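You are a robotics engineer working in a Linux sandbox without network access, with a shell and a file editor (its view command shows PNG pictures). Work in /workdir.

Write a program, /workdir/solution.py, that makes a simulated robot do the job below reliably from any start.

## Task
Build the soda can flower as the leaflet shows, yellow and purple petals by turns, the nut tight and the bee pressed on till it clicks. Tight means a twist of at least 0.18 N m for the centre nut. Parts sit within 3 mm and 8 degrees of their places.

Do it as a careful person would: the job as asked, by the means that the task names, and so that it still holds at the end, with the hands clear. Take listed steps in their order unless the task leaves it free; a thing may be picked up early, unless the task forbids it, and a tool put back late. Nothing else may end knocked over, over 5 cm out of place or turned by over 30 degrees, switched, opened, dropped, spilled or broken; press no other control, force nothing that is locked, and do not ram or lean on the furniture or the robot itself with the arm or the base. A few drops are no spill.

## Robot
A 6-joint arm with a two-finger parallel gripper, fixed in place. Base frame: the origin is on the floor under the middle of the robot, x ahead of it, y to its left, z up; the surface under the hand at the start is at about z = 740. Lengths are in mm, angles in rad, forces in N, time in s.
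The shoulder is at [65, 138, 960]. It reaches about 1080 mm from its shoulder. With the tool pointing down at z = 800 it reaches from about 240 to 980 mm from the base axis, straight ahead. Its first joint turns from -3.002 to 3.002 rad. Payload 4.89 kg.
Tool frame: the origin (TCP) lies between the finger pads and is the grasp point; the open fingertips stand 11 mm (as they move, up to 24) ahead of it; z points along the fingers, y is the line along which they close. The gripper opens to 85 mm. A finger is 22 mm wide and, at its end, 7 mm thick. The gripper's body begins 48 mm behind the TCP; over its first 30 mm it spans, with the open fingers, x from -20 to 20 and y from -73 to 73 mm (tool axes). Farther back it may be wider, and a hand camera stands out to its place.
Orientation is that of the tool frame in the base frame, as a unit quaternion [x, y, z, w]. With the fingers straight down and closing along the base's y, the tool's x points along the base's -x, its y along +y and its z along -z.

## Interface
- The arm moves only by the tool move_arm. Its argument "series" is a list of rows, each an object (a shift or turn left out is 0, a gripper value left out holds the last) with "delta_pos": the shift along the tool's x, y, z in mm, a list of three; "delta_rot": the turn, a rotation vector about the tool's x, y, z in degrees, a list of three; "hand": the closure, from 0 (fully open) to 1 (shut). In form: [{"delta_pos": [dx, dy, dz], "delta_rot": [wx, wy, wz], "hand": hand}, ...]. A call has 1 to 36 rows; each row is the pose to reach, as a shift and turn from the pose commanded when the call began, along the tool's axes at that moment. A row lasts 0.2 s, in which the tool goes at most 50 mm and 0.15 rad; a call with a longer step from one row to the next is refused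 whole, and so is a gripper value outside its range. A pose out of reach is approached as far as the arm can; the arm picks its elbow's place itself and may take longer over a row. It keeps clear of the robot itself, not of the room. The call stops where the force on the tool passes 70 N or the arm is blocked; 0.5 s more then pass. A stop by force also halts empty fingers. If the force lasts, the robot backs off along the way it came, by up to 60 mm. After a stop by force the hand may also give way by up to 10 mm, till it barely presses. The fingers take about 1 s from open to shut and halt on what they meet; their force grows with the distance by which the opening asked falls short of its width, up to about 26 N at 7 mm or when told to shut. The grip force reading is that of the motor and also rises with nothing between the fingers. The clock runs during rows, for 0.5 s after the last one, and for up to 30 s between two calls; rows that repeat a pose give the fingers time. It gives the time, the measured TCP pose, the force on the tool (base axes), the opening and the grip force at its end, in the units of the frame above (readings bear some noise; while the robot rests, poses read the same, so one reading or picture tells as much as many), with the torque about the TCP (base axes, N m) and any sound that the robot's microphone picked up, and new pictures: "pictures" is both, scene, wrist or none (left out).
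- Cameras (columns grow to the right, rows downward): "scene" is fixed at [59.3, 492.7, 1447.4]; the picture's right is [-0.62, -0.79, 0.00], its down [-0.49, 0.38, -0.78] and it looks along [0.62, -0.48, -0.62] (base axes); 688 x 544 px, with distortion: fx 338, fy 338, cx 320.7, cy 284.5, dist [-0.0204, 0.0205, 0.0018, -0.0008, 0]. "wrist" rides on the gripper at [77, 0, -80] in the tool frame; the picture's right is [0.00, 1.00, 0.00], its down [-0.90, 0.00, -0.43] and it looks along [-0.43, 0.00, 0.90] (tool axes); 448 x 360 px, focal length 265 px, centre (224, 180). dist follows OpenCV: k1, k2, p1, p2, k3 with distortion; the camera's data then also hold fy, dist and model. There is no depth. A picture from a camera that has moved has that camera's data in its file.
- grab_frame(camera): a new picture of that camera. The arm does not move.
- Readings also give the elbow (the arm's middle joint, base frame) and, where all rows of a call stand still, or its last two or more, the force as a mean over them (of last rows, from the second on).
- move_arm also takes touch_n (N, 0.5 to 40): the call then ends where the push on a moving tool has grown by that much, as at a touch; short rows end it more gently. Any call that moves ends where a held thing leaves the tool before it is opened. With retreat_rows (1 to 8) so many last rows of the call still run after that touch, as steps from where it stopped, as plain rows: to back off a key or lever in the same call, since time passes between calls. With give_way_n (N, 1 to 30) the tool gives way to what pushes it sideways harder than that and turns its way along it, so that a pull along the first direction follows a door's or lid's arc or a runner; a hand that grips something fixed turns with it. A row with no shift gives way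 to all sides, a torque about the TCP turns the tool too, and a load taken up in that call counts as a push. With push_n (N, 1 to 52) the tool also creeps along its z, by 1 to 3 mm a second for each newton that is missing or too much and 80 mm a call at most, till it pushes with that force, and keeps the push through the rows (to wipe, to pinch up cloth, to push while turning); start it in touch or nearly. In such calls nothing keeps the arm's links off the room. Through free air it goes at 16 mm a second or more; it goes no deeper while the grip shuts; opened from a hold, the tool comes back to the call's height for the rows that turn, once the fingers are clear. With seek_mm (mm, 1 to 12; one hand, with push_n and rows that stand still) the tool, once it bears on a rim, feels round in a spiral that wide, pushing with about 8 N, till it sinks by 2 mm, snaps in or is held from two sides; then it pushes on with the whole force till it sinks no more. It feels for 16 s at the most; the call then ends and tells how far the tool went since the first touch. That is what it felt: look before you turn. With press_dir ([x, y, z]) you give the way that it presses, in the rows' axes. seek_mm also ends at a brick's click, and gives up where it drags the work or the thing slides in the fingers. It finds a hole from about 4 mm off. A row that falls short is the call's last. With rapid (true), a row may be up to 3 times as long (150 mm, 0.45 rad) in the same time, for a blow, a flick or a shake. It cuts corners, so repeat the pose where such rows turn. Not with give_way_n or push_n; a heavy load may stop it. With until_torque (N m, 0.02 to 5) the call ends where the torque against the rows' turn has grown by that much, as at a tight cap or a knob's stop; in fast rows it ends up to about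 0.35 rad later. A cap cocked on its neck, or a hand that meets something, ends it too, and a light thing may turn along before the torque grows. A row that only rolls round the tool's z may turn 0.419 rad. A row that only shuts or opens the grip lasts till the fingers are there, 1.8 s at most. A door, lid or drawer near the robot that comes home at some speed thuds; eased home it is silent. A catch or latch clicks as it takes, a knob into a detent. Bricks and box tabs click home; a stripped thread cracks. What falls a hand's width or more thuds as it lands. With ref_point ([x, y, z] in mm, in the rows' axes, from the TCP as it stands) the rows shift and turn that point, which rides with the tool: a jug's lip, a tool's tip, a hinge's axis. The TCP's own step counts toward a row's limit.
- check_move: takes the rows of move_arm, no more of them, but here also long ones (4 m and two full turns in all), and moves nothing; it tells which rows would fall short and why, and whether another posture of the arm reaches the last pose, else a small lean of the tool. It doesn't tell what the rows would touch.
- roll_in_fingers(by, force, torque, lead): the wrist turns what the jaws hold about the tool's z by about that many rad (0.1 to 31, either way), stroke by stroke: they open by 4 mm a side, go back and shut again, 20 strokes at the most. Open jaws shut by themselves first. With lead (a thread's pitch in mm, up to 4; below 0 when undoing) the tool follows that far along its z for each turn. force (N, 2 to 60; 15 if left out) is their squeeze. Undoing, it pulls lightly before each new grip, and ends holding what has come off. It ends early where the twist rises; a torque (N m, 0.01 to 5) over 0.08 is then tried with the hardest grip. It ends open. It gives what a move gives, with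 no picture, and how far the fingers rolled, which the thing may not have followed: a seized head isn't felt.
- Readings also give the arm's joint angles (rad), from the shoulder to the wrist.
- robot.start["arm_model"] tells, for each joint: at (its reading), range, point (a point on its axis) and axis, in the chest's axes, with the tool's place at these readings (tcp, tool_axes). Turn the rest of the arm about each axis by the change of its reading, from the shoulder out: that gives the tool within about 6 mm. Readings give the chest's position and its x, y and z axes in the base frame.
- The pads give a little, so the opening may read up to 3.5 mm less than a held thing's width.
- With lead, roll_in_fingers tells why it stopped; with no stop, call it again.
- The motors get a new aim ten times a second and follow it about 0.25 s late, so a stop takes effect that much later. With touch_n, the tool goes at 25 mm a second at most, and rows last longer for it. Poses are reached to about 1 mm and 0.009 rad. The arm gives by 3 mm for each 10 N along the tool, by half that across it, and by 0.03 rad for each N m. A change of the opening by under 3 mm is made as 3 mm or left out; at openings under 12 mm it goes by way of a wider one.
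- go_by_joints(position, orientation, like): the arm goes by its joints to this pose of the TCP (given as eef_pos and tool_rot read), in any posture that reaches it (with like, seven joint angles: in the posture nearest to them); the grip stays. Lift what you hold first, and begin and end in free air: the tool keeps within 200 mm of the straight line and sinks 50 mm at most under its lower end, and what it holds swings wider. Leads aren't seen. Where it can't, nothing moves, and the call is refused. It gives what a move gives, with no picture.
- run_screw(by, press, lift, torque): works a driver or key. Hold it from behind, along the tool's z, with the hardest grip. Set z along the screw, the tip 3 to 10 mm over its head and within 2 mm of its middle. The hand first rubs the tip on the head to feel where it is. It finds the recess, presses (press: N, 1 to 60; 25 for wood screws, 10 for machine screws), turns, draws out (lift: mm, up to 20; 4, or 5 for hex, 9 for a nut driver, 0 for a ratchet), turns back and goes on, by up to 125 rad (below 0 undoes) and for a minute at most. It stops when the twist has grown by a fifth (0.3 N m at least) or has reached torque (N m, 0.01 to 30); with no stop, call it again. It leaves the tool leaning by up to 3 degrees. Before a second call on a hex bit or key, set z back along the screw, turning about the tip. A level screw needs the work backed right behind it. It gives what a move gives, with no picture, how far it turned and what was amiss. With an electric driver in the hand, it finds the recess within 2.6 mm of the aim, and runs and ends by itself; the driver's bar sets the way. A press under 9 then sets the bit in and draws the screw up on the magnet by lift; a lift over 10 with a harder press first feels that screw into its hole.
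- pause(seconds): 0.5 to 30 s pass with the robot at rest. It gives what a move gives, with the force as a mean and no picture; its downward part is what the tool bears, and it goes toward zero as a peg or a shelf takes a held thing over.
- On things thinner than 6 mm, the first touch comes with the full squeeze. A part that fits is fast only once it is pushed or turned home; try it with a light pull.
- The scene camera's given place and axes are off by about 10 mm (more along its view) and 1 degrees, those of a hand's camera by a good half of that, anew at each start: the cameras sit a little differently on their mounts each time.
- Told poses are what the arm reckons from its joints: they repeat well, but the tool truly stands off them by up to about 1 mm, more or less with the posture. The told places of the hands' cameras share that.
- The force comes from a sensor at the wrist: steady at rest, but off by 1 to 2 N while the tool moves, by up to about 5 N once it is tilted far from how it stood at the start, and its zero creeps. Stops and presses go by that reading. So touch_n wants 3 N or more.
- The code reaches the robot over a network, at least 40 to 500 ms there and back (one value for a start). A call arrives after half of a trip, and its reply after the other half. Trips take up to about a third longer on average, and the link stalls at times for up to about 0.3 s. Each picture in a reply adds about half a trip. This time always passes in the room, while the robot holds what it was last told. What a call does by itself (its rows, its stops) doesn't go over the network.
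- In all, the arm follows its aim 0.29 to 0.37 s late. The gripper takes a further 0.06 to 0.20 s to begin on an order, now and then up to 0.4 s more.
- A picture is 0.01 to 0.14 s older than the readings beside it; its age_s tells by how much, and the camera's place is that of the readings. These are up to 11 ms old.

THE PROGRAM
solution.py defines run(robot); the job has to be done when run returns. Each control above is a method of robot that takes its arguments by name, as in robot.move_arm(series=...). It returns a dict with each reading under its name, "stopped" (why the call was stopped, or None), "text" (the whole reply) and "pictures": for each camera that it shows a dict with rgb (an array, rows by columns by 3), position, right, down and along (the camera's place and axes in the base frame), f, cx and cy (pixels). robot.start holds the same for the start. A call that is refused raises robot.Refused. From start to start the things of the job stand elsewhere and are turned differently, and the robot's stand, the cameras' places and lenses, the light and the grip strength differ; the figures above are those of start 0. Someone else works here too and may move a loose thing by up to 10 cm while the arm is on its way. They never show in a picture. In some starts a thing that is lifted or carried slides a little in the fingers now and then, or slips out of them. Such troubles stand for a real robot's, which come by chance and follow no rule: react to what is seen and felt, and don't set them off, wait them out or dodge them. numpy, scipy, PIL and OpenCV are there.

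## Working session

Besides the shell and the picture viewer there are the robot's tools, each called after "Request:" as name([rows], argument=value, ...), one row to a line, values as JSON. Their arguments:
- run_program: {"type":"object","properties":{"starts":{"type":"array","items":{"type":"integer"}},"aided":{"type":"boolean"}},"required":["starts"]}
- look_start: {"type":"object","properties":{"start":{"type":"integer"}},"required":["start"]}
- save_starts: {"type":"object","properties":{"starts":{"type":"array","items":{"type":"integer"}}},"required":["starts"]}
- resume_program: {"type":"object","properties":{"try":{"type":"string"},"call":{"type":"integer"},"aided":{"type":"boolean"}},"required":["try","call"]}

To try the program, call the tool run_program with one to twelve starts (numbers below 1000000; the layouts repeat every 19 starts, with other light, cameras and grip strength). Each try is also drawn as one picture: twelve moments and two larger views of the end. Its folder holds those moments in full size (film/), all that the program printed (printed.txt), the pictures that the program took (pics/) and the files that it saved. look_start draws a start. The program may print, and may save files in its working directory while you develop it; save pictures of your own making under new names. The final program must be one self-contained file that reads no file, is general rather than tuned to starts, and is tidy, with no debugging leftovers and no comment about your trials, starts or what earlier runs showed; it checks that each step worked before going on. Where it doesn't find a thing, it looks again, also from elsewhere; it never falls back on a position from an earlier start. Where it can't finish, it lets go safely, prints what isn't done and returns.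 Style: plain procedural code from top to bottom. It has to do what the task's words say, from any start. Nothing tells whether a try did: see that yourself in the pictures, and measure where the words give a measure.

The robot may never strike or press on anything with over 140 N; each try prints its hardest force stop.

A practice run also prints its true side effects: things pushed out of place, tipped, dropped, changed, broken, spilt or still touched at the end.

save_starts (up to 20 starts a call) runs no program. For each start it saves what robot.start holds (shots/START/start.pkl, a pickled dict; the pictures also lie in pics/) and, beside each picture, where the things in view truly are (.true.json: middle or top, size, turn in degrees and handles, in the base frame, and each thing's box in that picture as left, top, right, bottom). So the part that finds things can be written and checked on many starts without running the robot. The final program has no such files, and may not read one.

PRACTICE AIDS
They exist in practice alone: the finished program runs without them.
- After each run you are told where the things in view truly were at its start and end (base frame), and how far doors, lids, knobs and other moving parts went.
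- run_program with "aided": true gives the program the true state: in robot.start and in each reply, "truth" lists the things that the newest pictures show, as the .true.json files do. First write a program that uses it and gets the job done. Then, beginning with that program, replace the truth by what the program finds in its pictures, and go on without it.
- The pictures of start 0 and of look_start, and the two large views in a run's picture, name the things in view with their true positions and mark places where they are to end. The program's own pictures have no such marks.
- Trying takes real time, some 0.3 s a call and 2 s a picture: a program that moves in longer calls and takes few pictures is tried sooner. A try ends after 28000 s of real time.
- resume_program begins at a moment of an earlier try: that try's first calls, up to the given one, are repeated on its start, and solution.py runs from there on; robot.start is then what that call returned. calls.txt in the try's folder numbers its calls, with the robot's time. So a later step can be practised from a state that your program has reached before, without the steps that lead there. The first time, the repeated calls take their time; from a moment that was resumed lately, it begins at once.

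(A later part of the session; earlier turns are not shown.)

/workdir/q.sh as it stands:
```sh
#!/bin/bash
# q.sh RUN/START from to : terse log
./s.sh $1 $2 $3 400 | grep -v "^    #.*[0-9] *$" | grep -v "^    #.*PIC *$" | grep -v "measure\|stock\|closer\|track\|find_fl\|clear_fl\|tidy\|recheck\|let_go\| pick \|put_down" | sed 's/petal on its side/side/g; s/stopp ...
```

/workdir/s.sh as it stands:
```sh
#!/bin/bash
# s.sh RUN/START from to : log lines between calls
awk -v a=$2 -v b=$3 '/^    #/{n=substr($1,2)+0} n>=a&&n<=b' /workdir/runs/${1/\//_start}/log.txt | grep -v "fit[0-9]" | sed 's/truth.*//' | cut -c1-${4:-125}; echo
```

View /workdir/v/a.png

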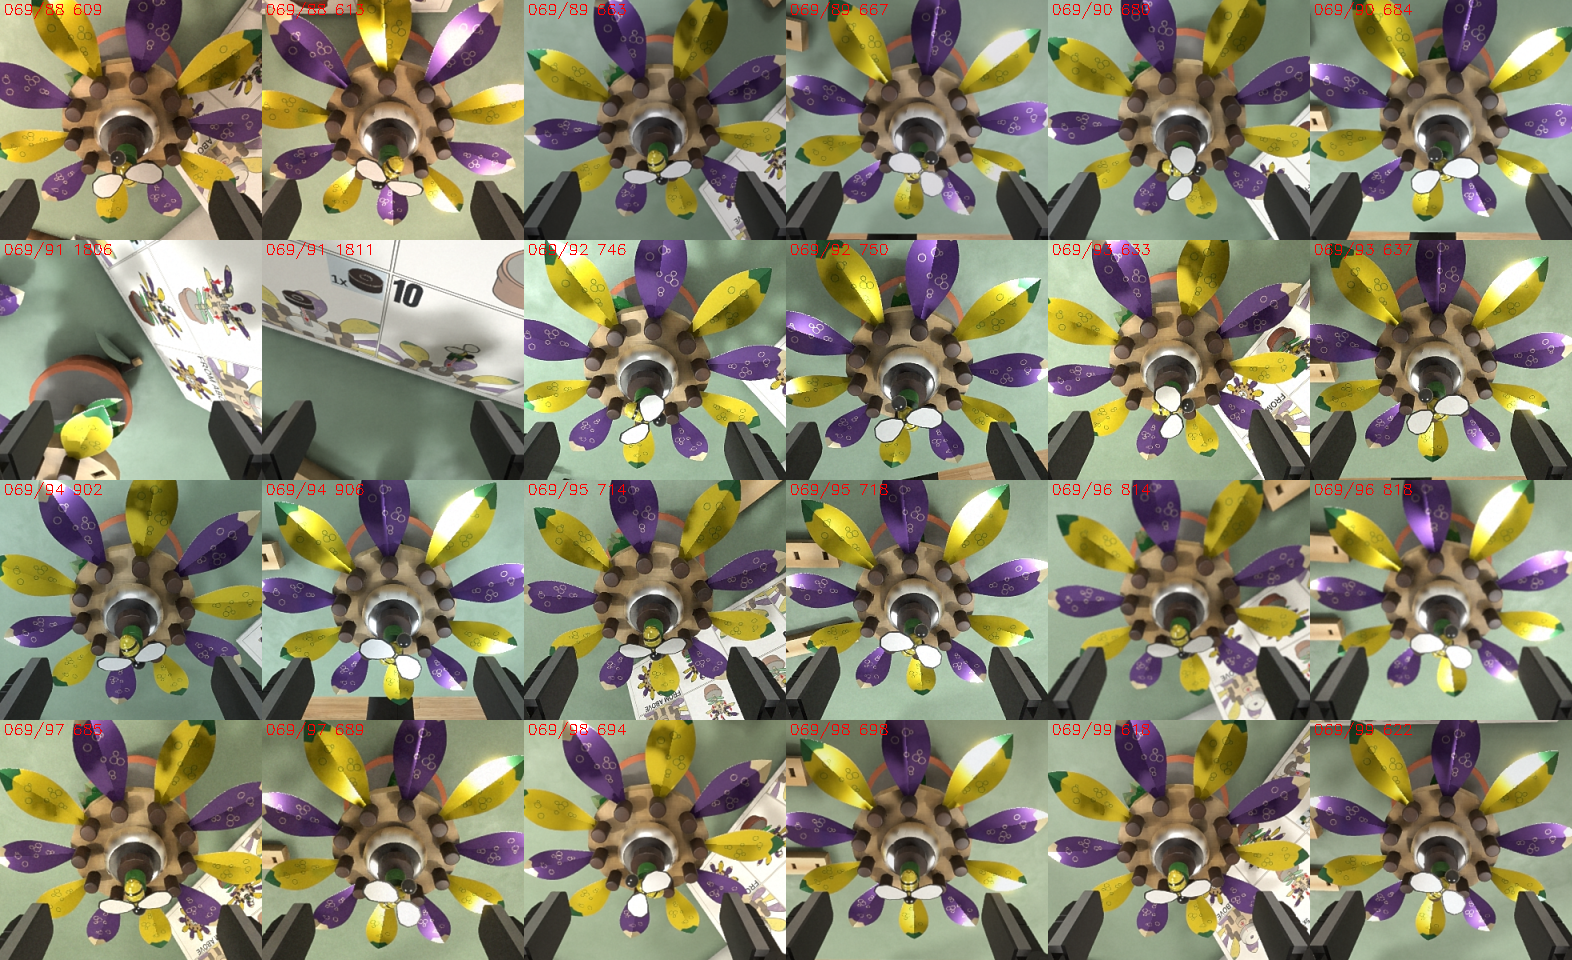

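```bash
cd /workdir && echo 98; grep -n "slots\|PRINT\|crooked True\|stray\|^STEP\|thud" runs/069_start98/log.txt | tail -12 | cut -c1-150; echo 96; grep -n "slots\|PRINT\|crooked True\|stray\|^STEP\|thud\|look_at\|SHIFT" runs/069_start96/log.txt | tail -26 | cut -c1-150; echo 94; ./q.sh 069/94 596 760 150 | head -60
```

```text
98
1062:  slots ypypypypyp
1063:STEP dome dome #598
1102:  slots ypypypypyp
1103:STEP nut nut #619
1158:  slots ypypypypyp
1159:STEP bee bee #646
1212:  crooked True 0.30 dz -0.9 swing 4.0
1217:  slots ypypy.ypyp
1218:STEP 5 purple #676
1219:PRINT Setback: no purple is in sight
1258:  slots ypypypypyp
1264:PRINT The flower is built.
96
1036:  slots ypypypypyp
1037:STEP dome dome #585
1075:  slots ypypypypyp
1076:STEP nut nut #605
1139:  crooked True 0.82 dz 6.0 swing 11.9
1142:  slots yp.pypy.yp
1143:STEP 2 yellow #640
1144:PRINT Setback: no yellow is in sight
1179:  crooked True 0.83 dz 6.1 swing 12.2
1182:  slots yp.pypy.yp
1187:  look_at (722.2 133.3 746.3) petal on its side(722.2 130.6 746.1)(0.1 -14.0 -91.6)0.75
1192:  stray None
1193:  look_at (600.7 -756.0 744.1) False
1212:  crooked True 0.82 dz 6.1 swing 12.2
1215:  slots yp.pypy.yp
1216:  stray yellow(775.3 -18.0 899.8)(-64.4 11.3 9.2)0.78
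1233:  look_at (535.8 -237.2 750.0) purple(497.6 -224.0 752.3)(-19.9 22.6 -2.1)0.95
1235:SHIFT petal on its side (722.2 130.6 746.1)(0.1 -14.0 -91.6) #689
1317:  look_at (373.5 225.0 750.0) yellow(371.0 224.5 752.3)(23.2 22.7 0.4)0.90
1318:STEP 2 yellow #704
1403:  slots ypypypy.yp
1404:STEP 7 purple #750
1486:  slots ypypypypyp
1487:STEP bee bee #794
1541:  slots ypypypypyp
1542:PRINT The flower is built.
94
PRINT Setback: the purple slipped out of the fingers
 look_afresh
  slots y.ypypypyp
  look_at (683.2 152.6 746.7) side(685.2 152.0 746.8)(-110.1 -14.3 89.5)0.83
SHIFT side (685.2 152.0 746.8)(-110.1 -14.3 89.5) #617
    #622 1534s move T (660.7 160.5 785.1) (-20 -8 0) F (0.1 0.1 0.4) g 19.2  TOUCH
PRINT Setback: the fingers met something at the side
 look_afresh
  slots y.ypypypyp
  look_at (683.2 152.6 746.6) side(684.9 152.1 747.3)(-110.2 -13.7 90.8)0.83
SHIFT side (684.9 152.1 747.3)(-110.2 -13.7 90.8) #643
    #648 1610s move T (661.0 160.8 785.2) (-19 -8 -0) F (0.5 0.4 0.5) g 19.2  TOUCH
PRINT Setback: the fingers met something at the side
 look_afresh
  slots y.ypypypyp
  look_at (683.2 152.7 746.8) side(684.8 152.2 747.4)(-110.3 -14.9 89.6)0.83
SHIFT side (684.8 152.2 747.4)(-110.3 -14.9 89.6) #669
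    #674 1691s move T (660.8 161.2 785.1) (160 8 0) F (0.5 -0.2 0.5) g 19.2  TOUCH
PRINT Setback: the fingers met something at the side
 look_afresh
  slots y.ypypypyp
  look_at (683.2 152.5 746.7) side(685.1 151.8 746.9)(-110.3 -14.5 89.5)0.81
SHIFT side (685.1 151.8 746.9)(-110.3 -14.5 89.5) #695
    #700 1776s move T (661.2 161.0 785.3) (160 8 -0) F (0.4 0.6 -0.1) g 18.8  TOUCH
PRINT Setback: the fingers met something at the side
 look_afresh
  slots y.ypypypyp
  look_at (683.3 152.6 746.7) side(685.4 151.9 746.8)(-110.3 -14.5 89.4)0.83
SHIFT side (685.4 151.9 746.8)(-110.3 -14.5 89.4) #721
 lift_away
  resting (430.9 250.3 748.0)(-60.0 -13.6 90.0)
  look_at (430.9 250.3 750.0) side(431.2 250.0 746.6)(-59.8 -13.7 90.5)0.89
SHIFT side (431.2 250.0 746.6)(-59.8 -13.7 90.5) #733
  resting (414.3 226.9 753.8)(20.0 15.5 9.0)
  look_at (414.9 226.8 750.0) purple(413.1 226.0 752.8)(15.6 22.8 0.8)0.89
STEP 1 purple #748
 set_petal
  held before (0.2 0.0 32.3)(89.7 -0.1 -0.0)
  held after  (0.2 -0.0 32.4)(89.6 -0.1 -0.9) 0.85 0.85
  held after  (0.2 -0.0 32.4)(89.6 -0.1 -0.9) 0.39 0.85
```

```bash
cd /workdir && ./s.sh 069/91 440 454 150 | head -40; ./q.sh 069/91 880 1300 150 | grep -v "False$" | head -90
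```

```text
    #440 943s move  (782.3 -49.5 937.9) (-16 0 -0) F (0.0 0.5 -0.7) g 13.0 PIC 
  tab (0.39 -0.02 1.10) 0.98 (768.8 -92.0 878.4)(36.4 -0.0 -0.0)
  shifted False
    #441 945s move  (782.2 -49.5 936.1) (-16 0 -0) F (-0.3 0.6 -0.2) g 13.0  
    #442 946s move  (782.3 -49.5 934.1) (-16 0 -0) F (-0.3 0.3 -0.4) g 13.0  
    #443 947s move  (782.4 -49.5 932.8) (-16 0 -0) F (-0.1 0.6 -0.3) g 13.0  
    #444 948s move  (782.4 -49.5 932.0) (-16 0 -0) F (-0.2 0.1 -0.3) g 13.0  
    #445 950s move  (782.3 -49.7 930.0) (-16 0 -0) F (-0.2 0.2 -0.5) g 13.0  
    #446 951s move  (782.3 -49.5 927.0) (-16 0 -0) F (-0.2 0.4 -0.2) g 13.0  
    #447 952s move  (782.2 -49.6 926.0) (-16 0 -0) F (0.0 0.2 -0.4) g 13.0  
 let_go
    #448 954s move  (782.2 -49.6 926.1) (-16 0 -0) F (-0.1 0.0 -0.2) g 18.7  
    #449 956s move  (782.5 -49.7 955.6) (-16 0 -0) F (-0.4 0.3 -0.6) g 18.7 PIC 
 find_flower
    #450 958s move  (762.2 -79.6 984.1) (-60 -6 0) F (-0.6 0.5 -0.4) g 85.3 PIC  heard: thud
    #451 963s move  (757.9 -101.5 984.3) (40 -6 0) F (-0.7 0.8 -0.6) g 85.3 PIC 
  track True (768.4 -91.8 878.6)(36.5 0.0 0.0) 
  slots .py....py.
STEP 0 yellow #451
PRINT Setback: no yellow is in sight
 look_afresh
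    #452 965s move  (755.9 -103.1 1014.5) (40 -6 0) F (-0.6 0.3 -0.6) g 85.3  
    #453 966s move  (755.1 -102.6 1060.4) (40 0 -0) F (-0.1 0.5 -0.5) g 85.3  
    #454 970s move  (469.2 280.6 1034.9) (-0 12 -0) F (0.1 0.0 -0.1) g 85.3 PIC 

  held before (-0.7 0.0 32.9)(-90.1 -0.1 0.0)
  held after  (-0.8 -0.1 32.8)(-96.4 -0.1 -1.1) 0.69 0.69
  held after  (-0.9 -0.0 32.8)(-96.4 -0.0 -0.8) 0.80 0.80
  held after  (-0.9 -0.0 37.3)(-97.2 -0.0 -0.9) 0.69 0.67
PRINT Setback: the purple slipped out of the fingers
 look_afresh
  slots ypy..pyp..
  look_at (864.3 -203.3 746.3) side(865.0 -201.5 746.5)(158.3 -13.8 -89.6)0.74
  look_at (642.5 29.3 744.5) overturned petal(606.1 39.0 757.1)(-14.8 0.9 179.7)0.82
  stray None
  slots ypy..pyp..
  stray None
  look_at (845.2 -88.6 746.9) side(847.0 -88.7 746.6)(87.6 -14.3 -90.1)0.37
 look_for_knobs
SHIFT overturned petal (606.1 39.0 757.1)(-14.8 0.9 179.7) #944
  resting (491.9 -141.6 749.3)(-140.0 -13.6 95.0)
  look_at (455.8 -156.4 750.0) side(492.9 -143.1 746.7)(-140.8 -14.9 90.9)0.76
SHIFT side (492.9 -143.1 746.7)(-140.8 -14.9 90.9) #959
  resting (457.2 -138.5 753.8)(-20.0 15.5 9.0)
  look_at (457.5 -139.0 750.0) side(471.1 -115.4 746.7)(-42.7 -13.4 -91.4)0.57
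SHIFT side (471.1 -115.4 746.7)(-42.7 -13.4 -91.4) #974
  resting (456.3 -140.9 753.8)(-20.0 15.5 -9.0)
  look_at (456.9 -140.8 750.0) side(458.1 -121.6 746.3)(-16.3 -14.2 -90.5)0.72
SHIFT side (458.1 -121.6 746.3)(-16.3 -14.2 -90.5) #989
  resting (456.3 -140.9 753.8)(-20.0 15.5 -9.0)
    #1000 2506s move T (462.3 -159.8 781.8) (-147 69 -54) F (-3.8 -0.2 -0.6) g 13.0  TOUCH
  look_at (456.9 -140.8 750.0) side(460.5 -119.7 746.6)(-35.2 -13.2 -91.2)0.67
SHIFT side (460.5 -119.7 746.6)(-35.2 -13.2 -91.2) #1004
  resting (456.3 -140.9 753.8)(-20.0 15.5 -9.0)
  look_at (456.9 -140.8 750.0) side(452.9 -133.5 746.5)(-6.6 -14.1 -90.8)0.74
SHIFT side (452.9 -133.5 746.5)(-6.6 -14.1 -90.8) #1019
  resting (456.3 -140.9 753.8)(-20.0 15.5 -9.0)
    #1030 2584s move T (461.5 -160.1 784.8) (-148 69 -54) F (-3.5 0.2 0.6) g 13.0  TOUCH
  look_at (456.9 -140.8 750.0) side(458.3 -121.8 745.9)(-11.7 -14.5 -90.4)0.73
SHIFT side (458.3 -121.8 745.9)(-11.7 -14.5 -90.4) #1034
  resting (456.3 -140.9 753.8)(-20.0 15.5 -9.0)
    #1045 2623s move T (462.5 -159.7 784.0) (-148 69 -55) F (-3.2 -0.2 2.0) g 13.0  TOUCH
  look_at (456.9 -140.8 750.0) side(456.7 -130.8 746.2)(-13.1 -14.3 -90.9)0.78
SHIFT side (456.7 -130.8 746.2)(-13.1 -14.3 -90.9) #1049
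  resting (456.3 -140.9 753.8)(-20.0 15.5 -9.0)
    #1060 2661s move T (462.1 -160.2 784.5) (-147 69 -54) F (-3.4 0.3 0.6) g 13.0  TOUCH
  look_at (456.9 -140.8 750.0) side(457.1 -131.2 746.7)(-20.8 -14.1 -90.7)0.76
SHIFT side (457.1 -131.2 746.7)(-20.8 -14.1 -90.7) #1064
  resting (456.3 -140.9 753.8)(-20.0 15.5 -9.0)
    #1075 2700s move T (461.8 -159.3 784.3) (-147 69 -54) F (-3.2 -0.3 0.7) g 13.0  TOUCH
  look_at (456.9 -140.8 750.0) overturned petal(470.3 -111.8 756.8)(-25.0 0.8 -179.4)0.90
SHIFT overturned petal (470.3 -111.8 756.8)(-25.0 0.8 -179.4) #1079
  resting (472.8 -164.4 748.9)(60.0 -13.6 -95.0)
    #1090 2741s move T (490.8 -179.8 782.7) (-3 62 30) F (-1.4 -1.0 -0.8) g 10.1  TOUCH
  look_at (481.1 -126.2 750.0) overturned petal(456.8 -117.1 756.9)(3.8 0.7 179.7)0.82
SHIFT overturned petal (456.8 -117.1 756.9)(3.8 0.7 179.7) #1094
  resting (430.8 -164.4 749.3)(60.0 -13.6 -95.0)
    #1105 2782s move T (448.8 -179.4 767.7) (-5 62 30) F (-1.8 -0.9 -0.5) g 10.1  TOUCH
  look_at (439.1 -126.2 750.0) side(432.1 -164.1 746.6)(57.8 -14.3 -90.6)0.92
SHIFT side (432.1 -164.1 746.6)(57.8 -14.3 -90.6) #1109
  resting (413.6 -147.3 753.8)(0.0 15.5 -9.0)
  look_at (414.1 -147.0 750.0) side(413.8 -127.4 746.7)(3.5 -13.6 -90.8)0.78
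SHIFT side (413.8 -127.4 746.7)(3.5 -13.6 -90.8) #1124
  resting (456.3 -140.9 753.8)(-20.0 15.5 -9.0)
    #1135 2858s move T (462.4 -159.6 785.2) (-147 69 -54) F (-3.3 -0.7 0.4) g 13.0  TOUCH
  look_at (456.9 -140.8 750.0) overturned petal(467.7 -111.6 756.6)(-10.3 0.8 -179.7)0.90
SHIFT overturned petal (467.7 -111.6 756.6)(-10.3 0.8 -179.7) #1139
  resting (472.8 -164.4 749.0)(60.0 -13.6 -95.0)
    #1150 2897s move T (491.2 -179.5 781.7) (-3 62 30) F (-0.9 -1.1 -0.2) g 10.1  TOUCH
  look_at (481.1 -126.2 750.0) overturned petal(456.2 -125.5 757.2)(6.4 0.7 179.8)0.87
SHIFT overturned petal (456.2 -125.5 757.2)(6.4 0.7 179.8) #1154
  resting (430.8 -164.4 749.1)(60.0 -13.6 -95.0)
    #1165 2938s move T (448.4 -179.4 771.4) (-4 62 30) F (-1.7 -1.0 0.4) g 10.1  TOUCH
  look_at (439.1 -126.2 750.0) side(434.7 -167.2 746.1)(51.0 -14.2 -90.0)0.91
SHIFT side (434.7 -167.2 746.1)(51.0 -14.2 -90.0) #1169
  resting (456.3 -140.9 753.8)(-20.0 15.5 -9.0)
    #1180 2976s move T (461.2 -159.8 784.8) (-148 69 -53) F (-3.0 -0.4 1.4) g 13.0  TOUCH
  look_at (456.9 -140.8 750.0) side(464.3 -115.0 746.8)(-32.3 -12.6 -91.0)0.71
SHIFT side (464.3 -115.0 746.8)(-32.3 -12.6 -91.0) #1184
  resting (456.3 -140.9 753.8)(-20.0 15.5 -9.0)
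    #1195 3014s move T (461.8 -159.0 782.4) (-148 69 -53) F (-3.4 -0.7 0.9) g 13.0  TOUCH
  look_at (456.9 -140.8 750.0) side(457.7 -125.4 746.6)(-26.6 -13.5 -90.7)0.74
SHIFT side (457.7 -125.4 746.6)(-26.6 -13.5 -90.7) #1199
  resting (456.3 -140.9 753.8)(-20.0 15.5 -9.0)
    #1210 3054s move T (462.2 -159.8 782.5) (-148 69 -54) F (-3.7 -1.3 0.8) g 13.0  TOUCH
  look_at (456.9 -140.8 750.0) side(461.7 -116.1 746.9)(-28.6 -12.8 -90.5)0.75
SHIFT side (461.7 -116.1 746.9)(-28.6 -12.8 -90.5) #1214
  resting (456.3 -140.9 753.8)(-20.0 15.5 -9.0)
    #1225 3093s move T (461.3 -159.3 781.7) (-147 69 -53) F (-2.9 -1.0 1.0) g 13.0  TOUCH
  look_at (456.9 -140.8 750.0) side(459.2 -120.6 746.6)(-22.0 -14.1 -90.4)0.72
SHIFT side (459.2 -120.6 746.6)(-22.0 -14.1 -90.4) #1229
  resting (456.3 -140.9 753.8)(-20.0 15.5 -9.0)
    #1240 3131s move T (462.4 -160.0 782.7) (-147 69 -54) F (-3.3 -1.1 1.5) g 13.0  TOUCH
  look_at (456.9 -140.8 750.0) side(459.3 -120.9 747.1)(-24.0 -13.7 -91.1)0.77
SHIFT side (459.3 -120.9 747.1)(-24.0 -13.7 -91.1) #1244
```

```bash
cd /workdir && ./s.sh 069/91 995 1002 150 | grep "#\|resting"; ./s.sh 069/91 1010 1017 150 | grep "#\|resting"; ./s.sh 069/91 1025 1032 150 | grep "#\|resting"; ./s.sh 069/91 1086 1092 150 | grep "#\|resting"; grep "  stock" runs/069_start91/log.txt | sed -n 5,7p | cut -c1-200; ./q.sh 069/91 1244 1500 150 | grep -v "False$\|resting (456\|side(4[56]\|side (4[56]\|move T (46" | head -50
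```

```text
    #995 2494s move  (464.9 -98.6 766.2) (-107 -9 -1) F (-0.6 0.1 -0.3) g 13.0  
    #996 2496s move  (464.6 -98.4 782.1) (-107 -9 -1) F (-1.1 0.0 -0.5) g 13.0  
    #997 2498s move  (465.2 -98.4 811.9) (-107 -9 -1) F (-1.0 0.6 -0.4) g 13.0  
  resting (456.3 -140.9 753.8)(-20.0 15.5 -9.0)
    #998 2502s move  (462.7 -160.2 817.8) (-147 69 -54) F (-3.4 -0.2 -0.9) g 13.0  
    #999 2504s move  (462.1 -159.3 791.8) (-147 69 -54) F (-3.5 -0.5 -0.3) g 13.0  
    #1000 2506s move T (462.3 -159.8 781.8) (-147 69 -54) F (-3.8 -0.2 -0.6) g 13.0  stopped in row 5: the force on the tool changed by as much as was
    #1001 2507s move  (462.3 -159.9 781.9) (-147 69 -54) F (-3.8 -0.3 -0.4) g 18.7  
    #1002 2509s move  (460.9 -198.5 790.5) (-147 69 -54) F (-3.8 -0.4 -0.6) g 18.7 PIC 
    #1010 2534s move  (474.9 -100.0 766.0) (-126 -9 0) F (-0.3 0.1 -0.5) g 13.0  
    #1011 2536s move  (474.6 -99.7 782.0) (-126 -9 0) F (-0.6 0.0 -1.4) g 13.0  
    #1012 2538s move  (474.4 -100.0 812.4) (-126 -9 0) F (-0.5 0.0 -0.7) g 13.0  
  resting (456.3 -140.9 753.8)(-20.0 15.5 -9.0)
    #1013 2542s move  (462.1 -159.6 818.7) (-148 69 -54) F (-3.4 -0.3 -1.0) g 13.0  
    #1014 2543s move  (462.0 -159.5 792.5) (-148 69 -53) F (-3.4 0.1 -0.3) g 13.0  
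    #1015 2545s move T (462.0 -159.4 778.5) (-147 68 -54) F (-3.4 -0.3 -0.1) g 13.0  
    #1016 2547s move  (462.0 -159.4 778.5) (-148 68 -54) F (-3.7 -0.4 0.3) g 18.7  
    #1017 2550s move  (460.4 -198.4 787.5) (-148 68 -54) F (-3.5 -0.2 -0.6) g 18.7 PIC 
    #1025 2573s move  (456.3 -109.3 766.8) (-97 -9 -0) F (-0.6 0.0 -0.3) g 13.0  
    #1026 2575s move  (456.0 -108.9 782.7) (-97 -9 -0) F (-0.9 0.4 -0.7) g 13.0  
    #1027 2577s move  (456.2 -109.7 812.4) (-97 -9 -0) F (-0.9 -0.1 -0.5) g 13.0  
  resting (456.3 -140.9 753.8)(-20.0 15.5 -9.0)
    #1028 2581s move  (462.3 -160.3 817.8) (-148 68 -54) F (-3.3 -0.6 -0.7) g 13.0  
    #1029 2582s move  (462.0 -159.2 792.7) (-148 69 -54) F (-3.3 0.1 3.1) g 13.0  
    #1030 2584s move T (461.5 -160.1 784.8) (-148 69 -54) F (-3.5 0.2 0.6) g 13.0  stopped in row 5: the force on the tool changed by as much as was a
    #1031 2586s move  (461.6 -160.2 785.3) (-148 69 -54) F (-3.3 0.0 2.3) g 18.7  
    #1032 2588s move  (460.7 -198.4 793.1) (-148 68 -54) F (-3.3 0.1 -0.8) g 18.7 PIC 
    #1086 2730s move  (475.7 -98.8 797.2) (-115 -20 -0) F (0.1 0.2 -0.1) g 10.1  
    #1087 2732s move  (475.9 -98.8 827.3) (-115 -20 -0) F (-0.2 0.2 -0.5) g 10.1  
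  resting (472.8 -164.4 748.9)(60.0 -13.6 -95.0)
    #1088 2738s move  (490.8 -179.7 804.7) (-4 62 30) F (-1.6 -0.8 -0.2) g 10.1  
    #1089 2740s move  (491.1 -179.7 783.6) (-3 62 30) F (-1.1 -0.6 19.0) g 10.1  
    #1090 2741s move T (490.8 -179.8 782.7) (-3 62 30) F (-1.4 -1.0 -0.8) g 10.1  stopped in row 3: the force on the tool changed by as much as was as
    #1091 2742s move  (490.9 -179.9 783.2) (-4 62 30) F (-1.4 -0.8 -0.8) g 17.3  
    #1092 2745s move  (520.0 -201.3 799.5) (-4 62 30) F (-2.0 -0.2 -0.6) g 17.3 PIC 
  stock dom(410 -307 740)0.93 nut(520 66 740)0.93 pur(769 232 759)0.98 pur(506 -382 751)0.97 pur(731 69 760)0.96
  stock dom(410 -307 740)0.93 nut(520 66 740)0.92 pur(731 69 760)0.97
  stock dom(410 -307 740)0.91 nut(520 65 740)0.92 yel(455 -140 752)0.98 pur(731 68 759)0.97 pur(454 -441 751)0.96
  look_at (456.9 -140.8 750.0) yellow(455.5 -139.2 752.4)(-15.6 22.8 -2.5)0.94
SHIFT side (865.0 -201.5 746.5)(158.3 -13.8 -89.6) #1379
  resting (455.6 -441.3 753.8)(0.0 15.5 -9.0)
  look_at (456.1 -441.0 750.0) purple(454.0 -440.6 751.9)(2.8 22.7 -1.2)0.88
SHIFT side (847.0 -88.7 746.6)(87.6 -14.3 -90.1) #1395
 push_out
PRINT Setback: the petal on edge cannot be reached where it lies
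 look_afresh
  slots ypy..pyp..
  stray None
  stray None
  slots ypy..pyp..
  stray None
  look_at (845.4 -88.6 747.0) side(846.4 -88.9 746.4)(87.1 -14.0 -91.2)0.44
 look_for_knobs
SHIFT side (846.4 -88.9 746.4)(87.1 -14.0 -91.2) #1456
 push_out
PRINT Setback: the petal on edge cannot be reached where it lies
 look_afresh
  slots ypy..pyp..
  stray None
  stray petal on edge(693.1 -635.5 748.9)(-78.6 -10.0 107.9)0.56
  look_at (624.9 -658.9 740.0) petal on edge(693.1 -635.5 748.9)(-78.6 -10.0 107.9)0.56
```

```bash
cd /workdir && cat build.sh && wc -l src/*.py
```

```text
#!/bin/bash
cd /workdir; cat src/[0-9]*.py > solution.py; [ "$1" = dev ] && cat src/x_dev.py >> solution.py; python3 -c "import ast;ast.parse(open('solution.py').read())"; wc -l solution.py
    15 src/10_head.py
   210 src/20_motion.py
   236 src/30_vision.py
   285 src/40_parts.py
   169 src/50_survey.py
   347 src/60_plan.py
   679 src/70_actions.py
   109 src/80_run.py
    22 src/exp_survey.py
    14 src/exp_util.py
    90 src/x_dev.py
    46 src/x_exp1.py
    29 src/x_exp10.py
    21 src/x_exp11.py
    22 src/x_exp12.py
    23 src/x_exp2.py
    26 src/x_exp3.py
    13 src/x_exp4.py
    29 src/x_exp5.py
    14 src/x_exp6.py
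    27 src/x_exp7.py
    37 src/x_exp8.py
    34 src/x_exp9.py
    26 src/x_res.py
    37 src/x_res2.py
    50 src/x_res3.py
    37 src/x_res4.py
    31 src/x_res5.py
    13 src/x_res6.py
  2691 total
```

```bash
cd /workdir && cat src/10_head.py src/20_motion.py
```

```text
"""Builds the soda can flower with one arm and its wrist camera.

Lengths are in mm, angles in degrees unless a name says otherwise. A pose is a
pair (position, rotation matrix) in the base frame.
"""
from types import SimpleNamespace

import cv2
import numpy as np
from scipy.ndimage import gaussian_filter
from scipy.optimize import least_squares
from scipy.spatial import cKDTree
from scipy.spatial.distance import cdist
from scipy.spatial.transform import Rotation

# ---------------------------------------------------------------- geometry

UP = np.array([0.0, 0.0, 1.0])
TOOL_DOWN = np.diag([-1.0, 1.0, -1.0])
CAMERA_AT = np.array([77.0, 0.0, -80.0])
CAMERA_AXES = np.array([[0.0, 1.0, 0.0], [-0.9028, 0.0, -0.43], [-0.43, 0.0, 0.9028]]).T

state = SimpleNamespace()


class Stuck(Exception):
    """The job cannot go on."""


class Setback(Exception):
    """A step did not work, or a thing is not where it was; a new look round may help."""


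def unit(v):
    return v / (np.linalg.norm(v, axis=-1, keepdims=True) + 1e-12)


def wrap(angle, period=360.0):
    return (angle + period / 2) % period - period / 2


def turn(vector):
    """Rotation matrix of a rotation vector in degrees."""
    return Rotation.from_rotvec(np.radians(vector)).as_matrix()


def heading(v):
    return np.degrees(np.arctan2(v[1], v[0]))


def spoke(angle):
    """Level unit vectors at these headings."""
    a = np.radians(angle)
    return np.stack([np.cos(a), np.sin(a), 0.0 * a], -1)


def angle_between(a, b):
    return np.degrees(np.arccos(np.clip(unit(a) @ unit(b), -1, 1)))


def level(point, z):
    return np.array([point[0], point[1], z], float)


def apart(a, b):
    return np.hypot(a[0] - b[0], a[1] - b[1])


def attitude(yaw, pitch=0.0, roll=0.0):
    return turn([0, 0, yaw]) @ turn([0, pitch, 0]) @ turn([roll, 0, 0])


def compose(outer, inner):
    return outer[0] + outer[1] @ inner[0], outer[1] @ inner[1]


def inverse(pose):
    return -pose[1].T @ pose[0], pose[1].T


def shifted(pose, shift):
    return pose[0] + shift, pose[1]


def backed(pose, distance):
    """The tool pose drawn back along its fingers."""
    return shifted(pose, -distance * pose[1][:, 2])


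def swing(a, b):
    """The angle between two orientations."""
    return np.degrees(np.arccos(np.clip((np.trace(a.T @ b) - 1) / 2, -1, 1)))


def downward(yaw=0.0, pitch=0.0):
    """Tool pointing down; its camera looks along the heading yaw, raised by pitch."""
    return attitude(yaw, -pitch) @ TOOL_DOWN


def fingertip(gap):
    """How far the fingertips stand ahead of the TCP at this opening."""
    return np.interp(gap, [0, 14, 26, 43, 60, 85], [24.0, 24.1, 23.7, 22.2, 19.0, 11.0])


# ---------------------------------------------------------------- arm

def arm_posture(p, R):
    """First and last joint angle, spare reach (none if the arm would meet itself), and points along the wrist and forearm."""
    centre = p - 242 * R[:, 2]
    out = centre - state.shoulder
    first = heading(out) - np.degrees(np.arcsin(min(1.0, 133.5 / np.hypot(out[0], out[1]))))
    side = spoke(first + 90)
    inward = unit(np.cross(side, R[:, 2]))
    last = np.degrees(np.arctan2(np.cross(inward, R[:, 0]) @ R[:, 2], inward @ R[:, 0]))
    knuckle = centre + 100 * inward
    forearm_end = knuckle - 133.5 * side
    span = np.linalg.norm(forearm_end - state.shoulder)
    links = np.array([centre, knuckle, knuckle - 70 * side, forearm_end])
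    folded = min(span, np.hypot(out[0], out[1])) < 190 or abs(R[:, 2] @ side) > 0.87
    return first, last, -np.inf if folded else 812 - span, links


def lean_and_yaw(p, R):
    """Splits an orientation into a lean from the vertical and a yaw that the last joint can follow."""
    axis = np.cross(-UP, R[:, 2])
    lean = unit(axis) * angle_between(-UP, R[:, 2])
    yaw = heading((turn(-lean) @ R @ TOOL_DOWN)[:, 0])
    first, last, _, _ = arm_posture(p, R)
    return lean, first - last + wrap(yaw - first + last)


def poses_between(start, end, step=45.0):
    (p0, R0), (p1, R1) = start, end
    lean0, yaw0 = lean_and_yaw(p0, R0)
    lean1, yaw1 = lean_and_yaw(p1, R1)
    sweep = np.linalg.norm(lean1 - lean0) + abs(yaw1 - yaw0)
    count = int(max(1, np.ceil(np.linalg.norm(p1 - p0) / step), np.ceil(sweep / 7.8)))
    return [(p0 + s * (p1 - p0), turn(lean0 + s * (lean1 - lean0)) @ downward(yaw0 + s * (yaw1 - yaw0)))
            for s in np.arange(1, count + 1) / count]


def tool_pose():
    return np.array(state.reply["eef_pos"], float), Rotation.from_quat(state.reply["tool_rot"]).as_matrix()


def finger_gap():
    return state.reply["finger_gap"]


def take_reply(reply, aim=None):
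    """Keeps the reply and follows the commanded pose, which the rows are counted from."""
    state.reply = reply
    state.clicks += any(line.startswith("heard") and ("snap" in line or "click" in line) for line in reply["text"].splitlines())
    p, R = tool_pose()
    if aim is None or reply["stopped"] or np.linalg.norm(p - aim[0]) > 2.5:
        state.aim = (p, R)
    else:
        drift = Rotation.from_matrix(R @ aim[1].T).as_rotvec(degrees=True)
        state.aim = (aim[0] + 0.3 * (p - aim[0]), turn(0.3 * drift) @ aim[1])
    return reply


def run_poses(poses, gap=None, look=False, **options):
    """Drives through the poses; tells whether the arm got to the end."""
    for begin in range(0, len(poses), 36):
        p0, R0 = state.aim
        part = poses[begin:begin + 36]
        rows = [{"delta_pos": (R0.T @ (p - p0)).tolist(),
                 "delta_rot": Rotation.from_matrix(R0.T @ R).as_rotvec(degrees=True).tolist()} for p, R in part]
        if gap is not None:
            for row in rows:
                row["hand"] = float(np.clip(1 - gap / 85, 0, 1))
        pictures = "wrist" if look and begin + 36 >= len(poses) else "none"
        reply = take_reply(state.robot.move_arm(series=rows, pictures=pictures, **options), part[-1])
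        if state.load and "left the tool" in (reply["stopped"] or ""):
            kind, state.load = state.load.kind, None
            raise Setback("the " + kind + " slipped out of the fingers")
        if reply["stopped"] or np.linalg.norm(tool_pose()[0] - part[-1][0]) > 8:
            return False
    return True


def move(pose, step=45.0, **options):
    """Straight move of the TCP."""
    poses = poses_between(state.aim, pose, step)
    return run_poses(poses + poses[-1:], **options)


def feel(pose, step=4.5, force=4):
    """Slow straight move that ends at a touch; tells whether it met nothing."""
    return run_poses(poses_between(state.aim, pose, step), touch_n=force)


def hover(pose, miss, look=False):
    """Comes to rest at the tool pose; miss gives the error that is left, and its ratio to what is allowed.

    The joints stick, so the tool comes down the same way again and again until it stands true.
    """
    side = spoke(heading(pose[0]) + 45)
    move(shifted(pose, 6 * UP), step=12)
    correction = -6 * UP
    for attempt in range(40):
        run_poses([shifted(state.aim, correction + shift) for shift in (6 * UP + 4.5 * side, 6 * UP, 3 * UP, 0, 0, 0)], look=look)
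        error, ratio = miss()
        if ratio < 1 + attempt / 35:
            break
        correction = -error * max(0.25, 0.8 / (1 + attempt))
    return error


def sink(heights, force):
    """Goes straight down by way of these heights; tells whether it got there with less than this force."""
    rest = np.array(state.reply["wrist_force"])
    for z in heights:
        run_poses([(level(state.aim[0], z), state.aim[1])] * 2)
        if np.linalg.norm(state.reply["wrist_force"] - rest) > force:
            return False
    return True


def set_gap(gap, look=False):
    run_poses([state.aim], gap=gap, look=look)
    return finger_gap()
```

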